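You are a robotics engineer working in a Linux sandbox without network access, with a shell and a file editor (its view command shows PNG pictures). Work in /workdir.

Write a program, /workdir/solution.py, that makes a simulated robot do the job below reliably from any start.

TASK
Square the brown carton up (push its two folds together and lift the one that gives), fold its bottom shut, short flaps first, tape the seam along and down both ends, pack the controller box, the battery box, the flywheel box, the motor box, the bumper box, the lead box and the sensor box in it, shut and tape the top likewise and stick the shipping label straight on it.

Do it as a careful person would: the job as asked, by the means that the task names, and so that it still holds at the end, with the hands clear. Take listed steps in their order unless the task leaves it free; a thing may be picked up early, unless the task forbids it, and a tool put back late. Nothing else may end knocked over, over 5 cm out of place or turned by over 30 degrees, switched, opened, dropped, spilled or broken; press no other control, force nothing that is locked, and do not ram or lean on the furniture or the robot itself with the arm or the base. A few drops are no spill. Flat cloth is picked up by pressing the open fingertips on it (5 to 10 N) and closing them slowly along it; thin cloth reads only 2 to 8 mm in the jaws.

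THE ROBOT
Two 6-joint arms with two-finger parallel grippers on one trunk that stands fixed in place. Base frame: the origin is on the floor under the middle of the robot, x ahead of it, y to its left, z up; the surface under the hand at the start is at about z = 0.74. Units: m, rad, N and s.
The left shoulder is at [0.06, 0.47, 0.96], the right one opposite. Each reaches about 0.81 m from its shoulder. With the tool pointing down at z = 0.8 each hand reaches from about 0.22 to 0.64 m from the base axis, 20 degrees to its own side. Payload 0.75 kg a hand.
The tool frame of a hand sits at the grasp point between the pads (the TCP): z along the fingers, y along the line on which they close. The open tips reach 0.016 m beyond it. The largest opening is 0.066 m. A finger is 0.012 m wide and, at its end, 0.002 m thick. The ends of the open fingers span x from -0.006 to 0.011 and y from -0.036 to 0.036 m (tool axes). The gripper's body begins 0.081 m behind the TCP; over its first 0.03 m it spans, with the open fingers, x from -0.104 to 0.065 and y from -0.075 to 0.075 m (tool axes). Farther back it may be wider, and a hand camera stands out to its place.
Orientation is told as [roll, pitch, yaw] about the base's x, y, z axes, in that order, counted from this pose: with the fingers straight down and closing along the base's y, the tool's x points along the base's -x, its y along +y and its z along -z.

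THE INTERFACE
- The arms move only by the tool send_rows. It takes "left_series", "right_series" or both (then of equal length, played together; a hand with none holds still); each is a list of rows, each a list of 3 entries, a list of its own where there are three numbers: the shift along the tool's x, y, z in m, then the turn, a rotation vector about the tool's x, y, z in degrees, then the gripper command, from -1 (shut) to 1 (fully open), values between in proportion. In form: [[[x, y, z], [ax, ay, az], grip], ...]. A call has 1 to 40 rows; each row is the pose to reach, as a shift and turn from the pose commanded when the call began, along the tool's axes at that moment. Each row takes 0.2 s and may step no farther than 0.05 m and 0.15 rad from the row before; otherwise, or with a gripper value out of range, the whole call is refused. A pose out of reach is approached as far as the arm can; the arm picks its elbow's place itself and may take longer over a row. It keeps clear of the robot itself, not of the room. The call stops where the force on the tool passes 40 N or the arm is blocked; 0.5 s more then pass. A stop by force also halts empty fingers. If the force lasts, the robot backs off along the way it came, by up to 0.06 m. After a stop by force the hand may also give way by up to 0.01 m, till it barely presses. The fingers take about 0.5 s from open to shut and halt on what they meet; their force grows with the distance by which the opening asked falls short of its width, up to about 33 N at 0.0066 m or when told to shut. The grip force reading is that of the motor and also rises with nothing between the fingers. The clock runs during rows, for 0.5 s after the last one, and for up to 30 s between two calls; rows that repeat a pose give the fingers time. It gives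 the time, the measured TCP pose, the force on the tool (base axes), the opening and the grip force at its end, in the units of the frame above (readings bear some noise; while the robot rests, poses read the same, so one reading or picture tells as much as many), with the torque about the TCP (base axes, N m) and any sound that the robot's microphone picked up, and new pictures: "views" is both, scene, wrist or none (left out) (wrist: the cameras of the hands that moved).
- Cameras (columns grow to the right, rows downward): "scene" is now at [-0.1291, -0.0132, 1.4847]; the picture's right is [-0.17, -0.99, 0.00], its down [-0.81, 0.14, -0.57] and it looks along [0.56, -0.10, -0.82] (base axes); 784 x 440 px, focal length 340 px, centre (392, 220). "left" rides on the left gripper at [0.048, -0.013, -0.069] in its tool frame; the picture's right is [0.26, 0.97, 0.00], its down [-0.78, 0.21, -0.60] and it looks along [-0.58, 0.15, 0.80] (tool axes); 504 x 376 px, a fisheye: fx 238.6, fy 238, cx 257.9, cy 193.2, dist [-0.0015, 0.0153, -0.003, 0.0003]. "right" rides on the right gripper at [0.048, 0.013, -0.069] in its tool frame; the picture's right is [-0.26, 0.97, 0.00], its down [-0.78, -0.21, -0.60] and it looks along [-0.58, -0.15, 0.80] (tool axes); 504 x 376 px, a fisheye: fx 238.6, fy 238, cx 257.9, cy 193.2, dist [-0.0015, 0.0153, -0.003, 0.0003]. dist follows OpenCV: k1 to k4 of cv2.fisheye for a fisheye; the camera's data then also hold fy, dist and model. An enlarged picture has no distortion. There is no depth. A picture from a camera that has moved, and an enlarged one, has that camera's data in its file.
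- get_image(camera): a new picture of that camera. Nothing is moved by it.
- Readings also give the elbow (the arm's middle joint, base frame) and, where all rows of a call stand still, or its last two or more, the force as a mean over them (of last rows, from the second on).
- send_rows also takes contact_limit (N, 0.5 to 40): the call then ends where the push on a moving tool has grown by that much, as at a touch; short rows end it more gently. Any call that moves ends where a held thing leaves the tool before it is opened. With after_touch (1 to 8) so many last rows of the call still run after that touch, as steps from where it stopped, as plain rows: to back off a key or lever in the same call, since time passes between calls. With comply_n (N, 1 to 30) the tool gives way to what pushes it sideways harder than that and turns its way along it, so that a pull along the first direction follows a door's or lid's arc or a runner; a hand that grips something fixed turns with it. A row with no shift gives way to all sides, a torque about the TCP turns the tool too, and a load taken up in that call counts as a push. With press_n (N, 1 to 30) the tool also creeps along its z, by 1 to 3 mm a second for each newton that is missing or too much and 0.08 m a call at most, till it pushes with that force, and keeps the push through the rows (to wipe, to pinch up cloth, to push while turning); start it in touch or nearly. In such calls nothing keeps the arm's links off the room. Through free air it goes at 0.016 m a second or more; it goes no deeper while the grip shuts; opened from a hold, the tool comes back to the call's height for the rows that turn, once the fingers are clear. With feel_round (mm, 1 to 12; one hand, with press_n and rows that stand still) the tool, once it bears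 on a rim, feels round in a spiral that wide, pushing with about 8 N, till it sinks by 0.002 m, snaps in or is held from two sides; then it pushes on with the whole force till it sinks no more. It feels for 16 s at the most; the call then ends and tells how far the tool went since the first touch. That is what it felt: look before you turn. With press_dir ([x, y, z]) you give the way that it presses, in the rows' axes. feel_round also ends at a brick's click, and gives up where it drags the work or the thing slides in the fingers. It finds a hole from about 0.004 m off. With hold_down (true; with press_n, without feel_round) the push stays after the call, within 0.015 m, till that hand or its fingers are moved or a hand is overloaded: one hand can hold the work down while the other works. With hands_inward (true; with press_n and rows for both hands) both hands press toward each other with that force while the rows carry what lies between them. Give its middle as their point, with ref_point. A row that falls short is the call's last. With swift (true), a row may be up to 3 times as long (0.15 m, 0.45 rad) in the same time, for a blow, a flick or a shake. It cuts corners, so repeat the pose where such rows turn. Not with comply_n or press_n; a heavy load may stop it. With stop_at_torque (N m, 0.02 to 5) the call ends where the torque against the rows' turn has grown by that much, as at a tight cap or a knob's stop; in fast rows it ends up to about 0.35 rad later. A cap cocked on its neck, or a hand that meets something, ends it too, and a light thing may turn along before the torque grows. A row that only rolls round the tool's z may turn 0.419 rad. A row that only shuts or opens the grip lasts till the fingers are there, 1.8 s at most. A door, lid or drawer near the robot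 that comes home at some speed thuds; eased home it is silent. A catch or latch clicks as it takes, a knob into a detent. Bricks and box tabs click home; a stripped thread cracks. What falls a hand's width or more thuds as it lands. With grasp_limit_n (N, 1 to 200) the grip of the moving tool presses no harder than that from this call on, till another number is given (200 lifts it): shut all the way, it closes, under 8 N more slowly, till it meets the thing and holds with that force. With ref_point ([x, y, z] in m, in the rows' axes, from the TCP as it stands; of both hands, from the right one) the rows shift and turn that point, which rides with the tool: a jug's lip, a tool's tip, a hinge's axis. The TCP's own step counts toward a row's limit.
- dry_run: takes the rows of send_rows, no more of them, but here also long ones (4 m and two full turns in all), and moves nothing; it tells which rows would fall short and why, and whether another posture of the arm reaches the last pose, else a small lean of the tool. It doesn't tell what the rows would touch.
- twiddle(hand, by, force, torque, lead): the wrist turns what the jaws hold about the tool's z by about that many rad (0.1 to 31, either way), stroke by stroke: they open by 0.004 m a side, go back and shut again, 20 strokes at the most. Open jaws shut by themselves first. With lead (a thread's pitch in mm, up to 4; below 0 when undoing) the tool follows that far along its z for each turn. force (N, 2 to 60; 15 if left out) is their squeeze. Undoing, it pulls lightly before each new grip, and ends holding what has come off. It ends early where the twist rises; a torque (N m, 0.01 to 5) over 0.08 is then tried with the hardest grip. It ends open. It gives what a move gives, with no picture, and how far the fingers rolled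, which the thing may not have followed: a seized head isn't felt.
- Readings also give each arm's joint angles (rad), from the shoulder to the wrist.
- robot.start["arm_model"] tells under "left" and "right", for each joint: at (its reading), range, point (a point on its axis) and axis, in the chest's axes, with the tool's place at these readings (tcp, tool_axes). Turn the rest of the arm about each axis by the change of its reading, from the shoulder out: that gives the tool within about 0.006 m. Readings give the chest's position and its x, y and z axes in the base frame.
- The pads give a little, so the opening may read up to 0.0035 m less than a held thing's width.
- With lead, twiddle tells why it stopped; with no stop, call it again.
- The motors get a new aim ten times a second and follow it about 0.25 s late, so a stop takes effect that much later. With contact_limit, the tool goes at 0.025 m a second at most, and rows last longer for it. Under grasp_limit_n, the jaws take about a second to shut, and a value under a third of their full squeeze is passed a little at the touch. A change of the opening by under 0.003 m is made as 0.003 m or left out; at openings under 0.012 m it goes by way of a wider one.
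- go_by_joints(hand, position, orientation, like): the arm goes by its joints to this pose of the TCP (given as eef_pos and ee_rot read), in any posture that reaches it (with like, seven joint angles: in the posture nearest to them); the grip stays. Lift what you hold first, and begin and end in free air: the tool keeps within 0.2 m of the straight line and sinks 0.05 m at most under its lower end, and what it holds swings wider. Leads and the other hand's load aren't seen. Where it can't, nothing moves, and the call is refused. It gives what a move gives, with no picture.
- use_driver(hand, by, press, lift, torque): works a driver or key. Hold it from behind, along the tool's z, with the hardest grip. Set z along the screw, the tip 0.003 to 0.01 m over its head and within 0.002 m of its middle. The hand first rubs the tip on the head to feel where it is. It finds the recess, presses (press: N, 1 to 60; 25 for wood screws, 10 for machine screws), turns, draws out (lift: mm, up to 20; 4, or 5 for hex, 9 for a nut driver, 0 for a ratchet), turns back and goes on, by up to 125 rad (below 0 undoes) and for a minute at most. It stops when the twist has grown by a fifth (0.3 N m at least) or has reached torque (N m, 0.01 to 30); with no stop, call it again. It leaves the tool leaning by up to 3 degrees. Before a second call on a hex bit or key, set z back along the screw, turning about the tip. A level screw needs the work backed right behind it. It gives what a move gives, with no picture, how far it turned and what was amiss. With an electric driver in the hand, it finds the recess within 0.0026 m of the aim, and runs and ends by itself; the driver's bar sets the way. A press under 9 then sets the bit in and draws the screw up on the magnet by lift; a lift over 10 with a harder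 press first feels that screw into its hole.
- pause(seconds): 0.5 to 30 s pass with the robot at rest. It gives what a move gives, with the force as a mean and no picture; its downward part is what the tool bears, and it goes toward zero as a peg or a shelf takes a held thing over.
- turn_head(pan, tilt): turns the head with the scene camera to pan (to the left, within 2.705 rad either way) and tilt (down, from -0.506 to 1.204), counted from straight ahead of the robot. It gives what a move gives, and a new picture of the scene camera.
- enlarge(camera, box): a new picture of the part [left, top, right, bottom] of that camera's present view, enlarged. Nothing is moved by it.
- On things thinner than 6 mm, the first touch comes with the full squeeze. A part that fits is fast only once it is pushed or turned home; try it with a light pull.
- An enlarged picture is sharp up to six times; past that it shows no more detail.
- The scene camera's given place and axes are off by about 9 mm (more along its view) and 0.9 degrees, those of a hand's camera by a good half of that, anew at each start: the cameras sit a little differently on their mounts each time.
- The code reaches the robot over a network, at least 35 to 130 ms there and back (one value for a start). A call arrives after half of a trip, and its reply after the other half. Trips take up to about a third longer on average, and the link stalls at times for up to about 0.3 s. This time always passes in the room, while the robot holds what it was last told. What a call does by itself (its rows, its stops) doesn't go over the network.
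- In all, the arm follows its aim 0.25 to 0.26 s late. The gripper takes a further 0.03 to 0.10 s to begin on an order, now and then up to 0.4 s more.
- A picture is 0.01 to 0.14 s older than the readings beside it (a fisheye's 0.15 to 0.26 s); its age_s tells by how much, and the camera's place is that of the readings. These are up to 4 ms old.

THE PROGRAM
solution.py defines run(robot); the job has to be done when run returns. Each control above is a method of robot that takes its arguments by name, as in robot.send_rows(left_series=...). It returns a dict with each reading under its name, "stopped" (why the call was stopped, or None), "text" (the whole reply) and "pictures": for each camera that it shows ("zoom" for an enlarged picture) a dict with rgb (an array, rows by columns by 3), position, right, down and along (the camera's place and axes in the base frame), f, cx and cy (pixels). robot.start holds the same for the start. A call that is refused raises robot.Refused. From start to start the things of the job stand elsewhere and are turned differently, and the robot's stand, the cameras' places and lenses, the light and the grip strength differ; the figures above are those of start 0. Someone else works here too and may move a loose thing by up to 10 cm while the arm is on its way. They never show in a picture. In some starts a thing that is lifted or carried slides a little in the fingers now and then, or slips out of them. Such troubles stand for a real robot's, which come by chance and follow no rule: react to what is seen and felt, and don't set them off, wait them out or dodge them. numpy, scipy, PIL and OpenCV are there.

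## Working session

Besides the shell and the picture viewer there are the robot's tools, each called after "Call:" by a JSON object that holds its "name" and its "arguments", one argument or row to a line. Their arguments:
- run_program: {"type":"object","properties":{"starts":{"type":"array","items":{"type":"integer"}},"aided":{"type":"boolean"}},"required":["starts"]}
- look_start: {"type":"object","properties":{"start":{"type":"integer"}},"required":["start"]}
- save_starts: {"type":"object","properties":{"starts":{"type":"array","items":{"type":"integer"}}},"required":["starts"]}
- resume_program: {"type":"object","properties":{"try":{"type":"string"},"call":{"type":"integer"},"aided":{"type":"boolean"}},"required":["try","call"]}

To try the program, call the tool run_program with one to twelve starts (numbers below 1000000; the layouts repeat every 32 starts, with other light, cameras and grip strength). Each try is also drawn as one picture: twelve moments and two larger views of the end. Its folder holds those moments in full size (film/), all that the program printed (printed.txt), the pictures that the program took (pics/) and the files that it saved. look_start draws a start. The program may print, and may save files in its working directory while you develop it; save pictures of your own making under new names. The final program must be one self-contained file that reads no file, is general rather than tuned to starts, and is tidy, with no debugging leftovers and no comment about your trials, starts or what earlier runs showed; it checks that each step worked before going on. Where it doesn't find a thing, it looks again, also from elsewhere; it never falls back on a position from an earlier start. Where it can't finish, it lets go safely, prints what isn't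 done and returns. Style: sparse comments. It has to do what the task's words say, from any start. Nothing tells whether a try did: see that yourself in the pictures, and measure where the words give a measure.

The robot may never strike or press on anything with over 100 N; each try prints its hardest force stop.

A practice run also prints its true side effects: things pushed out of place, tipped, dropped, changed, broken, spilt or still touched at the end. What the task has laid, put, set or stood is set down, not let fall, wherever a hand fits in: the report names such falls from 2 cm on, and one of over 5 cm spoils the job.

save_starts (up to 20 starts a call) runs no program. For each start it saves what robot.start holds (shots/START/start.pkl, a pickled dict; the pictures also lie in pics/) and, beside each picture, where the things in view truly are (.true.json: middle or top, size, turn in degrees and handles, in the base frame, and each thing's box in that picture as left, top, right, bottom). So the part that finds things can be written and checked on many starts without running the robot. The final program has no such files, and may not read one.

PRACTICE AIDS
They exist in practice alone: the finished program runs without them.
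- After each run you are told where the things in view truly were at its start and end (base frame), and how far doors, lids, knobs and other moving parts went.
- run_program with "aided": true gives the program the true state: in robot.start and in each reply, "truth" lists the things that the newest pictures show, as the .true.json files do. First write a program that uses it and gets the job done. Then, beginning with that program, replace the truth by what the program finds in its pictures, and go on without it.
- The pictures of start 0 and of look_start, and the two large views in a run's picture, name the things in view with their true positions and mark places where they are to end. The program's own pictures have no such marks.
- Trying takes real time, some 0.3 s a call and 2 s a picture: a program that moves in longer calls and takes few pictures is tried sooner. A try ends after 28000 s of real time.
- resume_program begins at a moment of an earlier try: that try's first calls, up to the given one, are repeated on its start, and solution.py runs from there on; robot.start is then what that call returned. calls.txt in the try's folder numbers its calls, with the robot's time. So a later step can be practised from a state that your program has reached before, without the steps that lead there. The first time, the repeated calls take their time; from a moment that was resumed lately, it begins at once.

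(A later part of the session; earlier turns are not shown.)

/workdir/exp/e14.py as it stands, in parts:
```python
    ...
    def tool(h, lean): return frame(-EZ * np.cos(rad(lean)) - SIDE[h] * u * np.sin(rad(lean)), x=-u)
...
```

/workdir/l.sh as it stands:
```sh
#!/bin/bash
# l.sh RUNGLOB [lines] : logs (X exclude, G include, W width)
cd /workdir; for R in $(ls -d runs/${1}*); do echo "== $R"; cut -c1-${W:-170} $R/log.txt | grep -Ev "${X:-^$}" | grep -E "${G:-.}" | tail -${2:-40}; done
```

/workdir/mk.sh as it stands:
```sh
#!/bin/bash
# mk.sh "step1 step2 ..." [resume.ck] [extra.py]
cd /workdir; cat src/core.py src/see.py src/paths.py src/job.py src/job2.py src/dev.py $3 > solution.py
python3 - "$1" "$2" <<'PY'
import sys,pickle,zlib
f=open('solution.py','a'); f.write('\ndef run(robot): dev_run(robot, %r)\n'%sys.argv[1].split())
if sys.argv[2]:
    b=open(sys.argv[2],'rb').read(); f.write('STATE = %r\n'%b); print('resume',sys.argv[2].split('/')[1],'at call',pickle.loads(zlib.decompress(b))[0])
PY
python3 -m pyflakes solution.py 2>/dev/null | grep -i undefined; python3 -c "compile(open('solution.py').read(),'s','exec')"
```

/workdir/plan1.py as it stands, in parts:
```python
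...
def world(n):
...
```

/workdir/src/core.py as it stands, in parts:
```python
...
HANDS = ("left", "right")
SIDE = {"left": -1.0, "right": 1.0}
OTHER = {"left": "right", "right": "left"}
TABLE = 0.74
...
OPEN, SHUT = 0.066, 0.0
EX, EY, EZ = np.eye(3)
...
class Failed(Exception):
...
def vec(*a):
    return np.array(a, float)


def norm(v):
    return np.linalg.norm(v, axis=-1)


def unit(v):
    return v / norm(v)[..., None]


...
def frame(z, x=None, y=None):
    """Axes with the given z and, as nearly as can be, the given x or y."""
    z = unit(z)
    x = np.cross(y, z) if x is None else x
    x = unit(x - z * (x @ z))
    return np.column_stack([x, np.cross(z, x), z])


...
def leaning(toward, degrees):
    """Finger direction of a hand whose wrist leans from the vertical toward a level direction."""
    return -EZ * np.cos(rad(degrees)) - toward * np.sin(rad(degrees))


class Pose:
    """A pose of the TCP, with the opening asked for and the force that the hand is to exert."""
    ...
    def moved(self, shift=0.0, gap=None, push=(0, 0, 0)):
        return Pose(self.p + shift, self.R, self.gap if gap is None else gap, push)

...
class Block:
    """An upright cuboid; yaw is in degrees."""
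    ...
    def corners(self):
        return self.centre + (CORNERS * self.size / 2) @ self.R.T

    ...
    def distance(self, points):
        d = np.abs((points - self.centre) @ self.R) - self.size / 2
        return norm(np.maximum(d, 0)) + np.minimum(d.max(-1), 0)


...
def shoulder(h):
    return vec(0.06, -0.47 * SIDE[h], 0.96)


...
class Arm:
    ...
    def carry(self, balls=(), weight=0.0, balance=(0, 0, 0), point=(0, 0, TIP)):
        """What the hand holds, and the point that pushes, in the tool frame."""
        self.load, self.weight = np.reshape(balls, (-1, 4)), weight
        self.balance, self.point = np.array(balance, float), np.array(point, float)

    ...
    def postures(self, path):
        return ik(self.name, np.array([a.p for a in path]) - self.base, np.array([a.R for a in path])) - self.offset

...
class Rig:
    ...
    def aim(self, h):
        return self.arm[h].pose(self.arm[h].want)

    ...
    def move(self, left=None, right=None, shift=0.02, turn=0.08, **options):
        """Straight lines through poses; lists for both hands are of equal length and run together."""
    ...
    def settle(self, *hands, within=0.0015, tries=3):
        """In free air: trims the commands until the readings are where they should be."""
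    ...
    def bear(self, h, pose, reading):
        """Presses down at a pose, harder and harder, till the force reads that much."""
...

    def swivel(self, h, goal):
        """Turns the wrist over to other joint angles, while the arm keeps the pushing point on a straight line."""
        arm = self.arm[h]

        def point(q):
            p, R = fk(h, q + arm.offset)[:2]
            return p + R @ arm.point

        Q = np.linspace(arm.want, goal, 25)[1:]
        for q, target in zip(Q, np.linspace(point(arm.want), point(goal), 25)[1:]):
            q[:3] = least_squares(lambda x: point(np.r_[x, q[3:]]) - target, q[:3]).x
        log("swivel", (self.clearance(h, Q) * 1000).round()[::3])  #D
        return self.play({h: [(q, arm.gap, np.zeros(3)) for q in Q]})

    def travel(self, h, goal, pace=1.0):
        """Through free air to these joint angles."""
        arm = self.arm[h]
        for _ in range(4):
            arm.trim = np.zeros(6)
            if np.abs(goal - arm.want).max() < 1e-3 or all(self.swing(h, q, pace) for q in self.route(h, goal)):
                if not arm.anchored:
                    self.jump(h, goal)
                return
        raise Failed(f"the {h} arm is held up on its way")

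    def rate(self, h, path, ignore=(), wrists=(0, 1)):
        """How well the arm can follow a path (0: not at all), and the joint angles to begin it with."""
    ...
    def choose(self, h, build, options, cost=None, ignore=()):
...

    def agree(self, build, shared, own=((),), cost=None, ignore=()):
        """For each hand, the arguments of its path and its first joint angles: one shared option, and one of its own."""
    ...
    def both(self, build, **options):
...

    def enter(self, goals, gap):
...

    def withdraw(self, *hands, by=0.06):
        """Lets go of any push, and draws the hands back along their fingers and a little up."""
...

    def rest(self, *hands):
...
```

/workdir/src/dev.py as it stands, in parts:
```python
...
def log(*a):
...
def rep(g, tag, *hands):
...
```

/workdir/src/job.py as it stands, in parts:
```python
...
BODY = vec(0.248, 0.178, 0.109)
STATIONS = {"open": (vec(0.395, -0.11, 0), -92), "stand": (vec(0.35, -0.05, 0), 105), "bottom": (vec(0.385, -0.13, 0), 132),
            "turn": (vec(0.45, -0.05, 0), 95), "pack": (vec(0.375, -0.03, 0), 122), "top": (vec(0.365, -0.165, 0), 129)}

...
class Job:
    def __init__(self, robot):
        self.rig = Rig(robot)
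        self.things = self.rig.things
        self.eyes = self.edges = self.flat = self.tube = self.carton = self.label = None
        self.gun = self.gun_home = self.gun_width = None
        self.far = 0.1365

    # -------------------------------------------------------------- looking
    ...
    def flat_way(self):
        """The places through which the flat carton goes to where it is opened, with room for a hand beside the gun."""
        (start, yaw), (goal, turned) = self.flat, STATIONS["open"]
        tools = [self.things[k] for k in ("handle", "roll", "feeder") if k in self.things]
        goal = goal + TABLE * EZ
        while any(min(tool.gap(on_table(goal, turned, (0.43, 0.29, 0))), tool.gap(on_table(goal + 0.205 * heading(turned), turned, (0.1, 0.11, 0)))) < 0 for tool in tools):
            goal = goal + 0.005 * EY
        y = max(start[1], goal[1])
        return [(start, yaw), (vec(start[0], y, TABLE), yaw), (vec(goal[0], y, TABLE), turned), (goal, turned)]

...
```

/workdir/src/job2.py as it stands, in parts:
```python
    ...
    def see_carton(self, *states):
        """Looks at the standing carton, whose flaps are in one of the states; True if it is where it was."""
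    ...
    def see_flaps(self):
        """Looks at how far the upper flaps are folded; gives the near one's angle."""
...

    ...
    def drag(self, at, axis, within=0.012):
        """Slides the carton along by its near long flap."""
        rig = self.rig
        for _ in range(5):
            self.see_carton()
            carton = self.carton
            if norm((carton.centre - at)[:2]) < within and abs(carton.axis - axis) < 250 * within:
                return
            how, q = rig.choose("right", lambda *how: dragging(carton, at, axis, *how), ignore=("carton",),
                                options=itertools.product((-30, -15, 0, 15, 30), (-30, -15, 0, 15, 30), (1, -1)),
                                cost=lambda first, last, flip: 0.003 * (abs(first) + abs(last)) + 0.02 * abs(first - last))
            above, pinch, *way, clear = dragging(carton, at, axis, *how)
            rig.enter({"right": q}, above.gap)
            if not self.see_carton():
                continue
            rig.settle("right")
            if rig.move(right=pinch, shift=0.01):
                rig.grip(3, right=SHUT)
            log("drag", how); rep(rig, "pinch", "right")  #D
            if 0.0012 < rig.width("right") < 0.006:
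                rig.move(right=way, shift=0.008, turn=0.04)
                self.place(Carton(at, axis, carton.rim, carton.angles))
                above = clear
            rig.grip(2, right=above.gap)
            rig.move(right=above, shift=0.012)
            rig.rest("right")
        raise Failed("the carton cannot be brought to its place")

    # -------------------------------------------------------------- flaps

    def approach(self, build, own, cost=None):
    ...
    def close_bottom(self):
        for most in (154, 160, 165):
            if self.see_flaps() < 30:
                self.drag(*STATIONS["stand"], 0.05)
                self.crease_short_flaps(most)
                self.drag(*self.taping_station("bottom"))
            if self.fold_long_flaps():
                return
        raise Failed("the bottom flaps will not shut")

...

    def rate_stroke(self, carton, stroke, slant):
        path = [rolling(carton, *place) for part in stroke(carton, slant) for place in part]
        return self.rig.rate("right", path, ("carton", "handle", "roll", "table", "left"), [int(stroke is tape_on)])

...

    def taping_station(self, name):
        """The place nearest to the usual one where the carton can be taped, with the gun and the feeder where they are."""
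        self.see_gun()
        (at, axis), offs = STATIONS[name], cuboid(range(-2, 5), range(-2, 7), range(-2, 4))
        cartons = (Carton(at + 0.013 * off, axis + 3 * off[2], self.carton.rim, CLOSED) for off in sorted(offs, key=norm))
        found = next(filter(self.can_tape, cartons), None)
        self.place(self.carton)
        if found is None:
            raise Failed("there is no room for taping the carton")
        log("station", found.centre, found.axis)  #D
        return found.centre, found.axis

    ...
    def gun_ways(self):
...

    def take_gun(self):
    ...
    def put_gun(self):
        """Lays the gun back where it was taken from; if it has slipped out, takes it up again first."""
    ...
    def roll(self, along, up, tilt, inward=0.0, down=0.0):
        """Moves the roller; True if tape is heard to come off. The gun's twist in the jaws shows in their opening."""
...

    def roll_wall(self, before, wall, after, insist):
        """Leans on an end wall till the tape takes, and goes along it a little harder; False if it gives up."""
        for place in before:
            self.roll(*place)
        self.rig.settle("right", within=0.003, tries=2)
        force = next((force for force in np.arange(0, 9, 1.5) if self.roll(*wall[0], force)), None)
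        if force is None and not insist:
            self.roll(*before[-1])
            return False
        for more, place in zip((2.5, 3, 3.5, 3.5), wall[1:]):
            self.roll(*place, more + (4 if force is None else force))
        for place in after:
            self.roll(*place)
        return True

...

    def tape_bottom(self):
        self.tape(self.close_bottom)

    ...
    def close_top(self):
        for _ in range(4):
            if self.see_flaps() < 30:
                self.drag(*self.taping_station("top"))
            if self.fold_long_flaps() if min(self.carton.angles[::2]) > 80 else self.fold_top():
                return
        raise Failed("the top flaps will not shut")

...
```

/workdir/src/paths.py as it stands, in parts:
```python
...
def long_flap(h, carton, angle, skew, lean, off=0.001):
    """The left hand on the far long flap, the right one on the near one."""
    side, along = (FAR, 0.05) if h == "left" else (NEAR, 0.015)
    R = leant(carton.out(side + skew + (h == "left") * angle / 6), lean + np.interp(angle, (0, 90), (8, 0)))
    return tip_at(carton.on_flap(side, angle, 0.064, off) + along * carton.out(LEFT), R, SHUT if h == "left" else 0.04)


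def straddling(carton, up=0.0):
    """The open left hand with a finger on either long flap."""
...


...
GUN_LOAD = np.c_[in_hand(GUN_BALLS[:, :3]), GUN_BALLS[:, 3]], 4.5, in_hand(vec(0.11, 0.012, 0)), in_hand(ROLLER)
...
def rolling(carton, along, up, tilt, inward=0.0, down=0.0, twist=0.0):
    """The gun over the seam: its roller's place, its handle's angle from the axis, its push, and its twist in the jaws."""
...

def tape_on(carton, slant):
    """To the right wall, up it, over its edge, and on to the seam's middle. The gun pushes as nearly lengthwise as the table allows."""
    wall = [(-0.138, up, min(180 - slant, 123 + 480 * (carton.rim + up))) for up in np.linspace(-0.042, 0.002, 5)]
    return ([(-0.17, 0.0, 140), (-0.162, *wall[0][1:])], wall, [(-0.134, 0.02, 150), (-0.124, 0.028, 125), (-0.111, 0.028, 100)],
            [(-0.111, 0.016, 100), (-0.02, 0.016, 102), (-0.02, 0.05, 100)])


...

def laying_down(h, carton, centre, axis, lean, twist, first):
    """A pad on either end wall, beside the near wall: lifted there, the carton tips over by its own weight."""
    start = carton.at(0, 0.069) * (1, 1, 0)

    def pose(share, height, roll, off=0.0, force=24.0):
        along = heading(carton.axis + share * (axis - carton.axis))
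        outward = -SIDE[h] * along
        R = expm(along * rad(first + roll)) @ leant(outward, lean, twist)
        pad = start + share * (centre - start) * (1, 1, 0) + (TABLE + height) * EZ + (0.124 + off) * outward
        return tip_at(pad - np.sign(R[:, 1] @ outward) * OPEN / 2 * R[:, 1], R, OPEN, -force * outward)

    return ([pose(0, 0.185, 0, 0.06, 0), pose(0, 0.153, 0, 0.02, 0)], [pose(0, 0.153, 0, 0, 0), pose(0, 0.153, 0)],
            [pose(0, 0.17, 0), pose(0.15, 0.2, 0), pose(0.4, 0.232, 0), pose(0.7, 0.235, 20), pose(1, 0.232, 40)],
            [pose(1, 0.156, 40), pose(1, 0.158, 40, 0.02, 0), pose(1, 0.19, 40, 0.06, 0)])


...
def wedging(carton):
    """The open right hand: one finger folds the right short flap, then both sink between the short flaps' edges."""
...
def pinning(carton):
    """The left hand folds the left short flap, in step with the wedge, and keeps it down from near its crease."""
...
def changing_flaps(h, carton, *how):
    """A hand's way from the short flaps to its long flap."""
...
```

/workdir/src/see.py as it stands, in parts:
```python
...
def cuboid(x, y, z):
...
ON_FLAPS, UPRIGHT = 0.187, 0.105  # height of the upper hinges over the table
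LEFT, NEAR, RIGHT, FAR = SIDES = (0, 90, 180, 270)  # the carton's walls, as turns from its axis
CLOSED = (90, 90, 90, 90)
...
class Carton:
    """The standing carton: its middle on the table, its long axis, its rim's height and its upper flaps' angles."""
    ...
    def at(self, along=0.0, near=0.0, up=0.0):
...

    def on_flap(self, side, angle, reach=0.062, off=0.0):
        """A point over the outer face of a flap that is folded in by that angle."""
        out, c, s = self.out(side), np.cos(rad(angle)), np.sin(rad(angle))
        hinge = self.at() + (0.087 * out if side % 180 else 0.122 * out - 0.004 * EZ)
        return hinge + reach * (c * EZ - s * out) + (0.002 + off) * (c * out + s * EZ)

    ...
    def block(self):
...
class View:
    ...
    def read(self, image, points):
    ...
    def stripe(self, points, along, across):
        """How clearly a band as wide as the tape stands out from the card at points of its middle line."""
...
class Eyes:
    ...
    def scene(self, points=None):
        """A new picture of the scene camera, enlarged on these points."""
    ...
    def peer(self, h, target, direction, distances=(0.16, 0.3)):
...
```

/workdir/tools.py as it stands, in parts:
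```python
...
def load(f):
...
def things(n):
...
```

```bash
cd /workdir && cat > t1.py <<'EOF'
exec(open('off.py').read())
j=world(0); g=j.rig; arm=g.arm['right']
for k in list(g.things):
    if k not in('deck','mast'): del g.things[k]
def stroke(c,slant,psi,end=.03):
    wall = [(-0.138, up, min(180 - slant, 123 + 480 * (c.rim + up))) for up in np.linspace(-0.042, 0.002, 5)]
    P=[(-0.17, 0.0, 140), (-0.162, *wall[0][1:])]+wall+[(-0.134, 0.02, 150), (-0.124, 0.028, 125), (-0.111, 0.028, psi)]+[(-0.111, 0.016, psi), (end, 0.016, psi+2), (end, 0.05, psi+2),(end-.06,.15,psi+20)]
    return [rolling(c,*p) for p in P]
def flaps(c):
    def path(h,*how): return ([long_flap(h, c, 0, *how, off=0.045)] + [long_flap(h, c, a, *how, off=-0.02) for a in range(0, 91, 15)] + [straddling(c, 0.01)] * (h == "left"))
    def top(h,*how): return (pinning(c) if h=='left' else wedging(c))+changing_flaps(h,c,*how)+path(h,*how)[1:]
    f=path if c.rim>.15 else top
    return min(max(g.rate(h,f(h,s,l),('carton',OTHER[h]))[0] for s in (15,30,45,60) for l in (41,49)) for h in HANDS)
for name,rim in (('bottom',ON_FLAPS),('top',UPRIGHT)):
  print(name)
  for x in (.38,.41):
   for y in (-.13,-.09,-.05,-.01):
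    row=[]
    for ax in (95,105,115,125,135,145):
      c=Carton((x,y),ax,rim,CLOSED); arm.carry(*GUN_LOAD)
      s=max(g.rate('right',stroke(c,20,psi),('table','left'))[0] for psi in (100,)); arm.carry()
      row.append(f"{s:.2f}/{flaps(c):.2f}")
    print(x,y,' '.join(row))
EOF
time python3 t1.py
```

```text
bottom
0.38 -0.13 0.00/0.00 0.00/0.00 0.00/1.87 0.00/1.87 1.84/1.88 0.00/1.88
0.38 -0.09 0.00/0.00 0.00/1.86 0.00/1.87 0.00/1.87 1.79/1.85 0.00/1.88
0.38 -0.05 0.00/0.00 0.00/1.87 0.00/1.88 0.00/1.86 1.70/1.82 0.00/1.85
0.38 -0.01 0.00/1.62 0.00/1.87 0.00/1.88 0.00/1.86 0.00/1.79 0.00/1.82
0.41 -0.13 0.00/0.00 0.00/0.00 0.00/1.87 1.66/1.87 1.76/1.88 0.00/1.88
0.41 -0.09 0.00/0.00 0.00/0.00 0.00/1.87 0.00/1.88 1.77/1.86 0.00/1.88
0.41 -0.05 0.00/0.00 0.00/1.80 0.00/1.87 0.00/1.88 1.75/1.83 0.00/1.86
0.41 -0.01 0.00/0.00 0.00/1.87 0.00/1.88 0.00/1.88 1.66/1.81 0.00/1.82
top
0.38 -0.13 0.00/0.00 0.00/1.75 0.00/1.68 0.00/1.72 1.81/1.75 0.00/1.77
0.38 -0.09 0.00/0.00 0.00/1.81 0.00/1.60 0.00/0.00 1.79/1.66 0.00/1.71
0.38 -0.05 0.00/1.77 0.00/1.83 0.00/1.67 0.00/0.00 1.74/0.00 0.00/1.63
0.38 -0.01 0.00/1.86 0.00/1.85 0.00/1.72 0.00/0.00 1.58/0.00 0.00/0.00
0.41 -0.13 0.00/0.00 0.00/0.00 0.00/1.74 1.70/1.74 1.72/1.77 0.00/1.79
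0.41 -0.09 0.00/0.00 0.00/1.77 0.00/1.71 0.00/0.00 1.74/1.69 0.00/1.75
0.41 -0.05 0.00/0.00 0.00/1.85 0.00/1.72 0.00/0.00 1.73/0.00 0.00/1.69
0.41 -0.01 0.00/1.67 0.00/1.87 0.00/1.76 0.00/0.00 1.72/0.00 0.00/0.00
real	0m5.358s
user	0m5.360s
sys	0m0.094s
```

```bash
cd /workdir && cat > t2.py <<'EOF'
exec(open('t1.py').read().split("for name,rim")[0])
arm.carry(*GUN_LOAD)
for rim in (UPRIGHT,):
  for x,y in ((.39,-.12),):
    for ax in (85,95,105,115,125,135,145,155,165):
      c=Carton((x,y),ax,rim,CLOSED)
      print(ax,why(g,'right',stroke(c,20,100),('table',)))
c=Carton((.39,-.12),130,UPRIGHT,CLOSED)
for ax in (110,130,150):
  c=Carton((.39,-.12),ax,UPRIGHT,CLOSED); P=stroke(c,20,100); print(ax); print(np.degrees(arm.postures(P)[1][[0,1,6,7,9,10,11,13]]).round())
EOF
python3 t2.py
```

```text
85 m-1.88(j5@24/32) el1.83 w0.09@14 c7@5 | m-1.14(j3@23/32) el1.83 w0.09@14 c7@5
95 m-1.73(j5@24/32) el1.89 w0.20@16 c62@5 | m-1.11(j3@24/32) el1.89 w0.20@16 c62@5
105 m-1.49(j5@24/32) el1.93 w0.28@17 c121@4 | m-1.00(j3@24/32) el1.93 w0.28@17 c121@4
115 m-1.03(j5@24/32) el1.84 w0.27@21 c167@24 | m-0.67(j3@24/32) el1.84 w0.27@21 c167@24
125 m-0.22(j5@26/32) el1.51 w0.27@24 c164@24 | m0.02(j3@26/32) el1.51 w0.27@24 c164@24
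135 m0.20(j1@3/32) el1.06 w0.39@24 c161@24 | m0.20(j1@3/32) el1.06 w0.39@24 c161@24
145 m-9.00(j1@2/32) el0.42 w1.49@0 c202@1 | m-9.00(j1@2/32) el0.42 w1.49@0 c202@1
155 m-9.00(j1@0/32) elnan wnan@-1 c314@0 | m-9.00(j1@0/32) elnan wnan@-1 c314@0
165 m-9.00(j1@0/32) elnan wnan@-1 c314@0 | m-9.00(j1@0/32) elnan wnan@-1 c314@0
110
[[ -18.   15.  120.  -91.  -59.  -74.]
 [ -22.   33.  117.  -84.  -69.  -81.]
 [ -20.   31.  119.  -82.  -72.  -76.]
 [ -17.   18.  122.  -85.  -64.  -73.]
 [  24.  -14.  121. -172.  -19.    3.]
 [  24.  -13.  123. -171.  -16.    2.]
 [  49.   -6.  116.  135.  -24.   70.]
 [  20.  -16.  109. -149.  -34.   -2.]]
130
[[ -10.   37.   81. -105.  -70.  -57.]
 [ -11.   52.   75.  -99.  -76.  -57.]
 [ -11.   49.   78.  -96.  -79.  -53.]
 [  -9.   39.   84. -100.  -74.  -55.]
 [  16.    0.  106. -131.  -34.  -50.]
 [  16.    1.  107. -129.  -32.  -53.]
 [  38.   -4.  114. -152.  -18.  -19.]
 [  14.   -1.   92. -128.  -53.  -30.]]
150
[[  -0.   nan   nan   nan   nan   nan]
 [  -1.   nan   nan   nan   nan   nan]
 [  -1.   nan   nan   nan   nan   nan]
 [   0.   nan   nan   nan   nan   nan]
 [  15.   16.   84. -127.  -53.  -63.]
 [  15.   17.   86. -126.  -52.  -65.]
 [  30.    2.  106. -124.  -38.  -59.]
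 [  14.   18.   67. -124.  -73.  -37.]]<string>:12: RuntimeWarning: All-NaN slice encountered
```

```bash
cd /workdir && cat > t2.py <<'EOF'
exec(open('t1.py').read().split("for name,rim")[0])
arm.carry(*GUN_LOAD)
def stroke(c,slant,psi,end=.035):
    wall = [(-0.138, up, min(180 - slant, 123 + 480 * (c.rim + up))) for up in np.linspace(-0.042, 0.002, 5)]
    P=[(-0.17, 0.0, 140), (-0.162, *wall[0][1:])]+wall+[(-0.134, 0.02, 150), (-0.124, 0.028, 125), (-0.111, 0.028, 102)]+[(-0.111, 0.016, 102), (end, 0.016, psi), (end, 0.05, psi),(end-.08,.13,psi+10)]
    return [rolling(c,*p) for p in P]
for name,rim in (('bottom',ON_FLAPS),('top',UPRIGHT)):
  print(name)
  for x in (.38,.41):
   for y in (-.16,-.13,-.1):
    row=[]
    for ax in (118,122,126,130,134,138,142):
      c=Carton((x,y),ax,rim,CLOSED); arm.carry(*GUN_LOAD)
      s=[g.rate('right',stroke(c,20,psi),('table','left'),[1])[0] for psi in (110,118)]; arm.carry()
      row.append(f"{s[0]:.2f},{s[1]:.2f}/{flaps(c):.2f}".replace('0.00','-').replace('1.',''))
    print(x,y,'  '.join(row))
EOF
python3 t2.py
```

```text
bottom
0.38 -0.16 76,87/87  85,87/87  87,87/87  86,86/88  84,84/88  77,77/88  -,-/88
0.38 -0.13 -,87/87  79,87/87  87,87/88  87,87/88  85,85/88  79,79/88  -,-/88
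0.38 -0.1 -,84/87  69,87/87  81,87/87  87,87/86  86,86/86  80,80/87  64,64/88
0.41 -0.16 81,87/87  87,87/87  87,87/87  84,84/87  75,75/88  -,-/88  -,-/88
0.41 -0.13 73,87/87  83,87/87  87,87/87  85,85/88  78,78/88  -,-/88  -,-/88
0.41 -0.1 -,86/87  76,87/87  85,87/88  86,86/88  79,79/87  59,59/87  -,-/88
top
0.38 -0.16 76,84/74  81,87/76  85,87/78  85,85/79  81,81/80  73,73/81  -,-/80
0.38 -0.13 60,79/66  77,84/69  82,87/73  86,86/74  82,82/75  75,75/78  -,-/78
0.38 -0.1 -,74/-  68,80/-  79,85/64  83,87/69  83,83/68  76,76/72  -,-/74
0.41 -0.16 79,86/76  83,87/77  85,85/79  80,80/81  72,72/82  -,-/83  -,-/82
0.41 -0.13 73,82/72  80,86/71  84,86/74  82,82/77  74,74/77  -,-/78  -,-/80
0.41 -0.1 56,77/65  78,83/-  82,87/67  82,83/71  76,76/72  -,-/73  -,-/77
```

```bash
cd /workdir && python3 - <<'EOF'
import json,glob
T=json.load(open(glob.glob('shots/0/pics/*scene.true.json')[0]))
T=T if isinstance(T,list) else T.get('things',T)
for t in T:
    if 'goal' in json.dumps(t) or 'label' in t['name']: print(json.dumps(t)[:330])
EOF
cat > t2.py <<'EOF'
exec(open('t1.py').read().split("for name,rim")[0])
def cornering(h, carton, centre, axis, corner, lean, flip):
    z = leaning(unit((shoulder(h) - carton.centre) * (1, 1, 0)), lean)
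    def pose(share, off=0.0, up=0.0):
        there = Carton(carton.centre + share * (centre - carton.centre), carton.axis + share * (axis - carton.axis), carton.rim)
        out = -SIDE[h] * there.out(corner)
        tip = there.at(0.124 * np.sign(out @ there.out(LEFT)), 0.089 * np.sign(out @ there.out(NEAR)), up - 0.016)
        return Pose(tip + (off - 0.024) * out, frame(z, y=flip * np.cross(EZ, out)), OPEN)
    return [pose(0, 0.035, 0.07), pose(0, 0.025), *(pose(k) for k in np.linspace(0, 1, 10)), pose(1, 0.025), pose(1, 0.035, 0.07)]
for rim in (ON_FLAPS,UPRIGHT):
  for turn in (90,-90):
    for a,b in (((.395,-.14),(.395,-.14)),((.395,-.14),(.38,-.08)),((.38,-.08),(.395,-.14))):
      c=Carton(a,125,rim,CLOSED); g.things['carton']=c.block(); row=[]
      for corner in (-45,45):
        for h in HANDS:
          r=max((round(g.rate(h,cornering(h,c,vec(*b,TABLE),125+turn,corner,lean,flip),('carton',OTHER[h]))[0]-.004*lean,2),lean,flip) for lean in (0,10,20,30,40) for flip in (1,-1))
          row.append(f"{corner}{h[0]} {r[0]:.2f} l{r[1]} f{r[2]}" if r[0]>0 else f"{corner}{h[0]} -")
      print(rim,turn,a,b,' | '.join(row))
EOF
python3 t2.py
```

```text
{"name": "shipping label", "centre": [0.682, -0.331, 0.815], "size": [0.076, 0.114, 0.0], "yaw": -88.0, "tilt": 0, "foot_top_z": [0.814, 0.816], "box": [435, 108, 466, 133]}
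0.187 90 (0.395, -0.14) (0.395, -0.14) -45l 1.76 l30 f-1 | -45r 1.81 l20 f-1 | 45l - | 45r 1.77 l20 f1
0.187 90 (0.395, -0.14) (0.38, -0.08) -45l 1.84 l10 f-1 | -45r 1.79 l20 f1 | 45l - | 45r 1.72 l40 f1
0.187 90 (0.38, -0.08) (0.395, -0.14) -45l 1.76 l30 f-1 | -45r 1.81 l20 f-1 | 45l - | 45r 1.78 l20 f1
0.187 -90 (0.395, -0.14) (0.395, -0.14) -45l - | -45r 1.89 l0 f-1 | 45l 1.80 l20 f-1 | 45r 1.84 l10 f1
0.187 -90 (0.395, -0.14) (0.38, -0.08) -45l - | -45r 1.89 l0 f-1 | 45l 1.80 l20 f-1 | 45r 1.84 l10 f1
0.187 -90 (0.38, -0.08) (0.395, -0.14) -45l - | -45r 1.89 l0 f-1 | 45l 1.80 l20 f-1 | 45r 1.81 l10 f1
0.105 90 (0.395, -0.14) (0.395, -0.14) -45l 1.76 l30 f-1 | -45r 1.85 l10 f-1 | 45l - | 45r 1.80 l20 f1
0.105 90 (0.395, -0.14) (0.38, -0.08) -45l 1.84 l10 f-1 | -45r 1.80 l20 f1 | 45l - | 45r 1.76 l30 f1
0.105 90 (0.38, -0.08) (0.395, -0.14) -45l 1.74 l20 f-1 | -45r 1.85 l10 f-1 | 45l - | 45r 1.80 l20 f1
0.105 -90 (0.395, -0.14) (0.395, -0.14) -45l - | -45r 1.89 l0 f-1 | 45l 1.80 l20 f-1 | 45r 1.88 l0 f1
0.105 -90 (0.395, -0.14) (0.38, -0.08) -45l - | -45r 1.89 l0 f-1 | 45l 1.82 l10 f-1 | 45r 1.88 l0 f1
0.105 -90 (0.38, -0.08) (0.395, -0.14) -45l - | -45r 1.89 l0 f-1 | 45l 1.80 l20 f-1 | 45r 1.84 l10 f1
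```

```bash
cd /workdir && cp -r src old/src_ctx6 && python3 - <<'EOF'
import re
p=open('src/paths.py').read()
a=p.index('def tape_on'); b=p.index('def laying_down')
p=p[:a]+'''def tape_stroke(carton, slant):
    """To the right wall, up it, over its edge, and along the seam past its middle. The gun pushes as nearly lengthwise as it can."""
    wall = [(-0.138, up, min(180 - slant, 123 + 480 * (carton.rim + up))) for up in np.linspace(-0.042, 0.002, 5)]
    return ([(-0.17, 0.0, 140), (-0.162, *wall[0][1:])], wall, [(-0.134, 0.02, 150), (-0.124, 0.028, 125), (-0.111, 0.028, 102)],
            [(-0.111, 0.016, 102), (-0.04, 0.016, 109), (0.035, 0.016, 116)], [(0.03, 0.05, 116), (-0.03, 0.16, 124)])


def cornering(h, carton, centre, axis, corner, lean, flip):
    """Open fingers to either side of an upright edge, which they take along; the other hand has the opposite edge."""
    z = leaning(unit((shoulder(h) - carton.centre) * (1, 1, 0)), lean)

    def pose(share, off=0.0, up=0.0):
        there = carton.toward(centre, axis, share)
        out = -SIDE[h] * there.out(corner)
        edge = there.at(0.124 * np.sign(out @ there.out(LEFT)), 0.089 * np.sign(out @ there.out(NEAR)), up - 0.016)
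        return Pose(edge + (off - 0.024) * out, frame(z, y=flip * np.cross(EZ, out)), OPEN)

    return [pose(0, 0.035, 0.07), pose(0, 0.025), *(pose(k) for k in np.linspace(0, 1, 10)), pose(1, 0.025), pose(1, 0.035, 0.07)]


'''+p[b:]
p=p.replace('''        there = Carton(carton.centre + share * (centre - carton.centre), carton.axis + share * (axis - carton.axis), carton.rim)
        R = frame(leaning(there.out(LEFT)''','''        there = carton.toward(centre, axis, share)
        R = frame(leaning(there.out(LEFT)''')
p=p.replace('''    """The left hand on the far long flap, the right one on the near one."""
    side, along = (FAR, 0.05) if h == "left" else (NEAR, 0.015)
''','''    """The left hand on the far long flap, the right one on the near one; while they push sideways, they face each other."""
    side, along = FAR if h == "left" else NEAR, 0.032 - SIDE[h] * np.interp(angle, (45, 85), (0, 0.018))
''')
open('src/paths.py','w').write(p)

s=open('src/see.py').read()
s=s.replace('''    def on_flap(self, side''','''    def toward(self, centre, axis, share=1.0):
        return Carton(self.centre + share * (centre - self.centre), self.axis + share * (axis - self.axis), self.rim, self.angles)

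    def on_flap(self, side''')
open('src/see.py','w').write(s)

s=open('src/job.py').read()
s=s.replace('"bottom": (vec(0.385, -0.13, 0), 132),','"tape": (vec(0.395, -0.14, 0), 125),').replace(', "top": (vec(0.365, -0.165, 0), 129)}','}')
s=s.replace("self.gun = self.gun_home = self.gun_width = None\n","self.gun = self.gun_home = self.gun_width = None\n        self.droop = 0.0\n")
open('src/job.py','w').write(s)

s=open('src/job2.py').read()
s=s.replace('taping_station("bottom")','taping_station()').replace('taping_station("top")','taping_station()').replace('def taping_station(self, name):','def taping_station(self):').replace('STATIONS[name], cuboid(range(-2, 5), range(-2, 7), range(-2, 4))','STATIONS["tape"], cuboid(range(-2, 5), range(-2, 7), range(-2, 3))')
s=s.replace('''                self.place(Carton(at, axis, carton.rim, carton.angles))
''','''                self.place(carton.toward(at, axis))
''')
s=s.replace('''    # -------------------------------------------------------------- flaps
''','''    def shove(self, at, axis):
        """Slides and turns the shut carton between both hands, by a quarter turn at a time."""
        rig = self.rig
        for _ in range(8):
            self.see_carton()
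            turn = axis - self.carton.axis
            if norm((self.carton.centre - at)[:2]) < 0.015 and abs(turn) < 4:
                return self.place(self.carton.toward(self.carton.centre, self.carton.axis % 180))
            goal = self.carton.axis + turn / np.ceil(abs(turn) / 105 + 0.01)
            plans, goals = rig.agree(lambda h, *how: cornering(h, self.carton, at, goal, *how), [(45,), (135,), (225,), (315,)],
                                     list(itertools.product((0, 10, 20, 30), (1, -1))), lambda corner, lean, flip: 0.004 * lean, ("carton",))
            rig.enter(goals, OPEN)
            if self.see_carton():
                paths = {h: cornering(h, self.carton, at, goal, *plans[h]) for h in HANDS}
                rig.both(lambda h: paths[h][:2], shift=0.012)
                rig.settle(*HANDS)
                if rig.both(lambda h: paths[h][2:-2], shift=0.006, turn=0.05):
                    rep(rig, "shoved")  #D
                    rig.both(lambda h: paths[h][-2:], shift=0.012)
                    self.place(self.carton.toward(at, goal))
                else:
                    rig.withdraw(*HANDS, by=0.08)
            rig.rest(*HANDS)
        raise Failed("the carton cannot be brought to its place")

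    # -------------------------------------------------------------- flaps
''')
a=s.index('    def rate_stroke'); b=s.index('    def taping_station')
s=s[:a]+'''    def rate_stroke(self, carton, slant):
        path = [rolling(carton, *place) for part in tape_stroke(carton, slant) for place in part]
        return self.rig.rate("right", path, ("carton", "handle", "roll", "table", "left"), [1])

    def can_tape(self, carton, score=1.5):
        rig, arm = self.rig, self.rig.arm["right"]
        self.things["carton"] = carton.block()
        scores = [rig.rate("left", [straddling(carton)], ("carton", "right"))]
        arm.carry(*GUN_LOAD)
        scores.append(self.rate_stroke(carton, 28))
        arm.carry()
        return min(k for k, _ in scores) > score and bool(self.gun_ways())

'''+s[b:]
s=s.replace('''        found = next(filter(self.can_tape, cartons), None)
''','''        tools = [self.things[k] for k in ("handle", "roll", "feeder") if k in self.things]
        found = next((c for c in cartons if min(tool.distance(c.at(up=0.02 - c.rim)) for tool in tools) > 0.17 and self.can_tape(c, 1.75)), None)
''')
a=s.index('    def roll_wall'); b=s.index('    def tape_bottom')
s=s[:a]+'''    def roll_strip(self, force):
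        """Leans on the right end till the tape takes, and lays it up that wall and along the seam; False if none comes off."""
        rig = self.rig
        rated = [(*self.rate_stroke(self.carton, slant), slant) for slant in (16, 22, 28, 36, 44)]
        score, q, slant = max(rated, key=lambda r: r[0] - 0.008 * r[2])
        if not score:
            return False
        log("slant", slant)  #D
        before, wall, edge, seam, away = tape_stroke(self.carton, slant)
        rig.travel("right", q, pace=0.7)
        for self.droop in (0, 0.014, 0.028):
            self.roll(*before[-1])
            rig.settle("right", within=0.003, tries=2)
            push = next((push for push in np.arange(0, 9, 1.5) if self.roll(*wall[0], push)), None)
            if push is not None:
                for more, place in zip((2.5, 3, 3.5, 3.5), wall[1:]):
                    self.roll(*place, push + more)
                for place in edge:
                    self.roll(*place)
                rig.settle("right", within=0.003, tries=2)
                for place in seam:
                    self.roll(*place, down=force)
                for place in away:
                    self.roll(*place)
                return True
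        for place in before[::-1]:
            self.roll(*place)
        return False

    def taped(self):
        """Whether tape is to be seen down the right end and along the seam to its middle."""
        if self.see_flaps() < 90:
            return False
        carton = self.carton
        view = self.eyes.scene(Block(carton.at(), 0, (0.4, 0.4, 0.16)).corners())
        seam = view.stripe(np.array([carton.at(along) for along in np.linspace(-0.108, -0.006, 6)]), carton.out(LEFT), carton.out(NEAR))
        log("seam", view.stripe(np.array([carton.at(along) for along in np.linspace(-0.11, 0.11, 12)]), carton.out(LEFT), carton.out(NEAR)).round(2))  #D
        points = np.array([carton.at(-0.124, 0, -down) for down in (0.02, 0.034)])
        end = self.eyes.peer("right", points[0], carton.out(LEFT) - 0.8 * EZ).stripe(points, EZ, carton.out(NEAR))
        self.rig.rest("right")
        log("taped", seam.round(2), end.round(2))  #D
        return seam.min() > 0.15 and end.min() > 0.085

    def hold_taped(self):
        """Puts the left hand back on flaps that tape keeps shut."""
        rig = self.rig
        for _ in range(4):
            if not self.can_tape(self.carton, 1.7):
                self.shove(*self.taping_station())
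            path = [straddling(self.carton, 0.06), straddling(self.carton, 0.01)]
            rig.enter({"left": rig.choose("left", lambda: path, [()], ignore=("carton",))[1]}, OPEN)
            if self.see_carton():
                rig.move(left=path[1], shift=0.01)
                return
            rig.rest("left")
        raise Failed("the carton does not stay in its place")

    def tape_half(self, shut):
        """Tapes the right half of the flaps that the left hand holds, and once more if the strip is faulty."""
        rig = self.rig
        for force in (6, 8, 6, 9, 7):
            if self.can_tape(self.carton):
                self.take_gun()
                rig.bear("left", straddling(self.carton), 23)
                try:
                    untouched = not self.roll_strip(force)
                except Failed:
                    log("  roll_tape", traceback.format_exc()[-200:])  #D
                    untouched = False
                    rig.move(right=rig.aim("right").moved(0.03 * EZ + 0.02 * unit(rig.aim("right").p - self.carton.at())), shift=0.01)
                self.put_gun()
                if untouched and self.see_carton():
                    continue
            rig.withdraw("left")
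            rig.rest("left")
            if self.taped():
                return
            self.hold_taped() if self.carton.angles == CLOSED else shut()
        raise Failed("the tape does not cover the seam and both ends")

    def tape(self, shut):
        """The gun cannot press on the left end hard enough, so the carton is turned round for a second, overlapping strip."""
        self.tape_half(shut)
        at, axis = self.taping_station()
        self.shove(at, axis - 180)
        self.hold_taped()
        self.tape_half(shut)

'''+s[b:]
open('src/job2.py','w').write(s)
s=open('src/core.py').read()
a=s.index('    def swivel'); b=s.index('    def travel')
s=s[:a]+s[b:]
open('src/core.py','w').write(s)
EOF
./mk.sh "$(cat ALL)" runs/091_start3/stand_up.ck
```

```text
resume 091_start3 at call 183
```

```bash
cd /workdir && ./mk.sh "stand_up close_bottom tape_bottom" runs/091_start3/stand_up.ck
```

```text
resume 091_start3 at call 183
```

Call:
{"name": "resume_program", "arguments": {
  "try": "091_start3",
  "call": 183,
  "aided": true
}}

```text
start 3: the program ran to its end; ended at 853 s after 198 calls; force stops 0; side effects: none; picture: runs/100_start3/film.png
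truly, at the start (base frame, m): brown carton middle [0.489, -0.05, 0.742], turned -92.0 degrees; controller box middle [0.505, 0.13, 0.752], turned -101.0 degrees; brown carton inside top [0.444, -0.049, 0.828], turned -92.0 degrees; battery box middle [0.381, 0.266, 0.756], turned 0.0 degrees; flywheel box middle [0.304, 0.369, 0.75], turned 136.0 degrees; motor box middle [0.312, 0.184, 0.759], turned 14.0 degrees; bumper box middle [0.422, 0.351, 0.754], turned 41.0 degrees; lead box middle [0.595, 0.228, 0.753], turned -96.0 degrees; sensor box middle [0.404, 0.164, 0.751], turned 42.0 degrees; shipping label middle [0.668, -0.286, 0.815], turned -66.0 degrees; brown carton front bottom flap middle [0.395, -0.048, 0.742], turned to 0.0 degrees (shut 90.0, open 0.0); brown carton left bottom flap middle [0.4, -0.013, 0.749], turned to 0.0 degrees (shut 90.0, open 0.0); brown carton back bottom flap middle [0.39, -0.217, 0.752], turned to 0.0 degrees (shut 90.0, open 0.0); brown carton right bottom flap middle [0.393, -0.253, 0.745], turned to -0.0 degrees (shut 90.0, open 0.0); brown carton left wall middle [0.49, -0.015, 0.749], turned to 2.0 degrees (shut 90.0, open 0.0); brown carton back wall middle [0.484, -0.22, 0.752], turned to 178.0 degrees (shut 90.0, open 0.0)
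truly, at the end (base frame, m): brown carton middle [0.47, -0.093, 0.876], turned 125.0 degrees; controller box middle [0.529, 0.48, 0.752], turned 0.0 degrees; brown carton inside top [0.398, -0.143, 0.921], turned 125.0 degrees; battery box middle [0.381, 0.266, 0.756], turned 0.0 degrees; flywheel box middle [0.304, 0.369, 0.75], turned 136.0 degrees; motor box middle [0.318, 0.479, 0.759], turned 91.0 degrees; bumper box middle [0.422, 0.351, 0.754], turned 41.0 degrees; lead box middle [0.595, 0.228, 0.753], turned -96.0 degrees; sensor box middle [0.422, 0.477, 0.751], turned 90.0 degrees; shipping label middle [0.668, -0.286, 0.815], turned -66.0 degrees; red tape gun middle [0.429, -0.403, 0.769], turned 2.0 degrees; brown carton left wall middle [0.47, -0.246, 0.876], turned to 92.1 degrees (shut 90.0, open 0.0); brown carton left bottom flap middle [0.444, -0.211, 0.921], turned to 92.9 degrees (shut 90.0, open 0.0); brown carton back wall middle [0.331, -0.198, 0.876], turned to 87.9 degrees (shut 90.0, open 0.0); brown carton back bottom flap middle [0.366, -0.173, 0.927], turned to 90.3 degrees (shut 90.0, open 0.0); brown carton left top flap middle [0.47, -0.246, 0.787], turned to 0.0 degrees (shut 90.0, open 0.0)
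truly, parts that move: brown carton front bottom flap turns from 90 (shut) to 0 (open) degrees: 0 at the start, -0.1 to 90.4 on the way, 90.4 at the end; brown carton left bottom flap turns from 90 (shut) to 0 (open) degrees: 0 at the start, -2.8 to 153.3 on the way, 92.9 at the end; brown carton back bottom flap turns from 90 (shut) to 0 (open) degrees: 0 at the start, -0.2 to 90.4 on the way, 90.3 at the end; brown carton right bottom flap turns from 90 (shut) to 0 (open) degrees: -0 at the start, -1.5 to 154 on the way, 93.6 at the end; brown carton left wall turns from 90 (shut) to 0 (open) degrees: 2 at the start, 2 to 93.8 on the way, 92.1 at the end; brown carton back wall turns from 90 (shut) to 0 (open) degrees: 178 at the start, 45 to 178 on the way, 87.9 at the end; brown carton left top flap turns from 90 (shut) to 0 (open) degrees: 0 at the start, 0 to 0 on the way, 0 at the end; brown carton front top flap turns from 90 (shut) to 0 (open) degrees: 0 at the start, -0.8 to 0.9 on the way, -0.8 at the end
```

```bash
cd /workdir && X='flap [0-9]|  T |gun share' W=150 ./l.sh 100 110
```

```text
== runs/100_start3
   carton [ 0.35  -0.055] 105 (0, 0, 0, 0) share 0.82 err [7. 1.] -2 tilt None bw91 lw89 rw89
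   carton [ 0.35  -0.055] 105 (0, 0, 0, 0) share 0.83 err [7. 1.] -2 tilt None bw91 lw89 rw89
   carton [ 0.35  -0.055] 105 (0, 0, 0, 0) share 0.82 err [7. 1.] -2 tilt None bw91 lw89 rw89
agree 1.83 {'left': (0,), 'right': (0,)}
   carton [ 0.35  -0.055] 105 (0, 0, 0, 0) share 0.85 err [7. 1.] -2 tilt None bw91 lw89 rw89
creased #196 t=446 l tip[0.327 0.033 0.873] e[ 1. -1.  5.] r[-0. -0.  0.] F[ 1. -2.  3.] w0.0
creased #196 t=446 r tip[ 0.37 -0.14  0.87] e[-4.  4.  2.] r[ 0.  0. -0.] F[-1.  6.  7.] w0.0
station [ 0.395 -0.14   0.74 ] 125.0
   carton [ 0.349 -0.053] 103 (87, 0, 87, 0) share 0.76 err [7. 2.] -4 tilt None bw92 lb93 lw88 rb94 rw88
   carton [ 0.352 -0.054] 104 (87, 0, 87, 0) share 0.77 err [10.  1.] -3 tilt None bw92 lb93 lw88 rb94 rw88
drag (0, 0, 1)
pinch #209 t=472 r tip[ 0.265 -0.074  0.975] e[ 1. -1. -2.] r[-0. -0.  0.] F[-0.  2.  8.] w2.5
   carton [ 0.399 -0.146] 125 (87, 0, 87, 0) share 0.79 err [7. 0.] 0 tilt None bw91 lb93 lw89 rb94 rw88
   carton [ 0.399 -0.146] 125 (87, 0, 87, 0) share 0.76 err [7. 0.] 0 tilt None bw91 lb93 lw89 rb94 rw88
agree 1.73 {'left': (45, 49), 'right': (0, 41)}
   carton [ 0.394 -0.147] 126 (87, 0, 87, 0) share 0.79 err [ 2. -1.] 1 tilt None bw91 lb93 lw89 rb94 rw88
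long #232 t=513 l tip[ 0.385 -0.094  0.937] e[ 1. -2. 20.] r[-2. -1. -0.] F[ 3. -3.  6.] w0.0
long #232 t=513 r tip[ 0.366 -0.14   0.935] e[-1.  8. 14.] r[ 2. -2.  1.] F[-4.  4. 12.] w39.1
hold #237 t=529 l tip[ 0.354 -0.089  0.937] e[0. 0. 3.] r[-0. -0. -0.] F[-1.  1. 12.] w66.1
heights [0.008 0.007]
   carton [ 0.398 -0.143] 126 (90, 90, 90, 90) share 0.86 err [-0.  7.] -1 tilt None bb90 bw88 fb90 lb93 lw92 rb94 rw88
CK close_bottom #238 t=529
gun #249 t=542 r tip[ 0.389 -0.424  0.751] e[-2. -2. -2.] r[-0.  0. -1.] F[-3. -0.  3.] w21.8
slant 16
  #257 f0 tw-0 read[-163    0  -43] true[-160    4  -44] psi163 yw-2 F[ 4  2 -3] w21.8
  #259 f0 tw-0 read[-140   -0  -45] true[-137    5  -48] psi164 yw-2 F[-6 -3 -6] w21.8
  #260 f2 tw-0 read[-139   -1  -45] true[-137    5  -47] psi164 yw-2 F[-9 -4 -7] w21.8 rip
  #261 f4 tw-0 read[-137   -2  -35] true[-137    5  -46] psi161 yw-2 F[-10  -4  -6] w22.3
  #262 f4 tw-2 read[-135   -1  -20] true[-136   12  -38] psi159 yw0 F[-8 -2 -7] w22.9 rip
  #263 f5 tw-4 read[-132   -1   -2] true[-137   11  -25] psi157 yw-0 F[-10  -2  -6] w23.6
  #264 f5 tw-7 read[-130    1   18] true[-137   17  -15] psi155 yw1 F[-8 -1 -6] w24.1
  #265 f0 tw-9 read[-119    2   45] true[-132   16   17] psi142 yw2 F[-0  0 -6] w24.3
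  #266 f0 tw-10 read[-96   2  43] true[-103    1   37] psi122 yw-2 F[-2 -2 -4] w22.7
  #267 f0 tw-4 read[-97   1  27] true[-101   -4   25] psi101 yw-3 F[-2 -4 -3] w22.3
  #269 f0 tw0 read[-104   -4   17] true[-103   -5   16] psi103 yw-4 F[-1  1  8] w22.0 snap rip
  #270 f0 tw0 read[-34  -3  16] true[-35  -4  15] psi109 yw-4 F[-3 -2  5] w21.8 rip rip
  #271 f0 tw0 read[41 -1 15] true[43 -3 15] psi117 yw-3 F[-2 -3  4] w21.8 rip rip
  #272 f0 tw0 read[30 -0 50] true[29 -2 48] psi115 yw-3 F[ 1 -1 -6] w21.8
  #273 f0 tw-0 read[-29   0 164] true[-28   0 162] psi123 yw-3 F[ 2  3 -8] w21.8 snap
   carton [ 0.399 -0.142] 127 (90, 90, 90, 90) share 0.86 err [-1.  6.] 1 tilt None bb90 bw88 fb90 lb93 lw92 rb94 rw88
seam [0.49 0.48 0.48 0.47 0.47 0.49 0.5  0.49 0.49 0.02 0.02 0.01]
taped [0.5  0.48 0.48 0.48 0.47 0.49] [0.2  0.42]
station [ 0.395 -0.14   0.74 ] 125.0
   carton [ 0.399 -0.142] 127 (90, 90, 90, 90) share 0.87 err [-1.  6.] 1 tilt None bb90 bw88 fb90 lb93 lw92 rb94 rw92
agree 1.81 {'left': (45, 20, -1), 'right': (45, 10, 1)}
   carton [ 0.4   -0.142] 126 (90, 90, 90, 90) share 0.71 err [0. 6.] 0 tilt None bb90 bw88 fb90 lb93 lw92 rb94 rw92
shoved #304 t=674 l tip[ 0.441 -0.024  0.898] e[-2. -1.  2.] r[-0.  0.  0.] F[-5.  6. -0.] w66.1
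shoved #304 t=674 r tip[ 0.355 -0.26   0.893] e[ 2. -1. -2.] r[-0. -0.  0.] F[2. 1. 0.] w65.9
   carton [ 0.396 -0.141] 35 (90, 90, 90, 90) share 0.76 err [4. 4.] -1 tilt None bb90 bw88 fb90 lb93 lw92 rb94 rw92
agree 1.77 {'left': (135, 30, -1), 'right': (135, 20, 1)}
   carton [ 0.398 -0.137] 37 (90, 90, 90, 90) share 0.65 err [6. 8.] 1 tilt None bb90 bw88 fb90 lb93 lw92 rb94 rw92
shoved #318 t=713 l tip[ 0.396 -0.019  0.904] e[-1. -1.  7.] r[-0. -0. -0.] F[-6.  9.  4.] w66.1
shoved #318 t=713 r tip[ 0.405 -0.274  0.89 ] e[ 4. -9. -6.] r[-1.  1. -1.] F[ 5. -4. -0.] w66.1
   carton [ 0.4   -0.141] -55 (90, 90, 90, 90) share 0.86 err [3. 1.] 0 tilt None bb90 bw88 fb90 lb93 lw92 rb94 rw92
   carton [ 0.401 -0.141] 125 (90, 90, 90, 90) share 0.83 err [4. 1.] 0 tilt None bb90 bw88 fb90 lb93 lw92 rb94 rw92
gun #335 t=744 r tip[ 0.393 -0.418  0.752] e[ 2. -0. -0.] r[ 0.  0. -1.] F[-2. -2.  2.] w22.0
slant 16
  #344 f0 tw-0 read[-164   -0  -43] true[-171   -2  -43] psi163 yw-2 F[ 2  3 -3] w21.8
  #346 f0 tw-0 read[-138    0  -44] true[-144   -0  -45] psi164 yw-2 F[-5 -2 -6] w21.8
  #347 f2 tw-0 read[-137   -1  -45] true[-144   -1  -45] psi164 yw-2 F[-5 -1 -7] w21.8
  #348 f3 tw-0 read[-137   -1  -45] true[-144   -0  -46] psi164 yw-2 F[-9 -1 -5] w21.8 rip
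  #349 f6 tw-0 read[-136   -2  -36] true[-144    1  -46] psi161 yw-2 F[-11  -4  -7] w22.3
  #350 f6 tw-2 read[-132   -2  -20] true[-143    2  -41] psi157 yw-1 F[-11  -5  -6] w23.2
  #351 f6 tw-6 read[-128    1   -1] true[-142    8  -28] psi155 yw0 F[-10  -3  -7] w23.9 rip
  #352 f6 tw-8 read[-127    1   19] true[-142    9  -13] psi153 yw1 F[-7 -1 -6] w24.5 rip
  #353 f0 tw-11 read[-118    1   50] true[-141   11   19] psi140 yw2 F[-1 -0 -6] w24.7
  #354 f0 tw-12 read[-90   4  45] true[-104   -4   42] psi123 yw-3 F[-2 -2 -5] w22.3
  #355 f0 tw-2 read[-101    3   25] true[-112   -7   27] psi101 yw-3 F[-2 -4 -2] w22.3
  #357 f0 tw0 read[-106   -5   14] true[-112   -8   16] psi103 yw-4 F[-1 -0  7] w22.0 rip
  #358 f0 tw0 read[-36  -3  14] true[-42  -7  16] psi109 yw-3 F[-2 -2  3] w22.0 rip rip
  #359 f0 tw0 read[40 -2 13] true[32 -7 14] psi116 yw-3 F[-1 -3  4] w22.0 rip rip
  #360 f0 tw1 read[27 -1 48] true[20 -8 51] psi115 yw-3 F[ 1 -1 -6] w22.0
  #361 f0 tw-1 read[-27  -0 166] true[-36  -6 166] psi122 yw-4 F[ 1  4 -7] w22.0 snap
   carton [ 0.402 -0.142] 125 (90, 90, 90, 90) share 0.87 err [4. 1.] 0 tilt None bb90 bw88 fb90 lb93 lw92 rb94 rw92
seam [0.5  0.5  0.5  0.51 0.49 0.48 0.48 0.48 0.48 0.47 0.46 0.47]
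taped [0.5  0.5  0.5  0.5  0.49 0.48] [0.37 0.37]
CK tape_bottom #381 t=852
DONE
```

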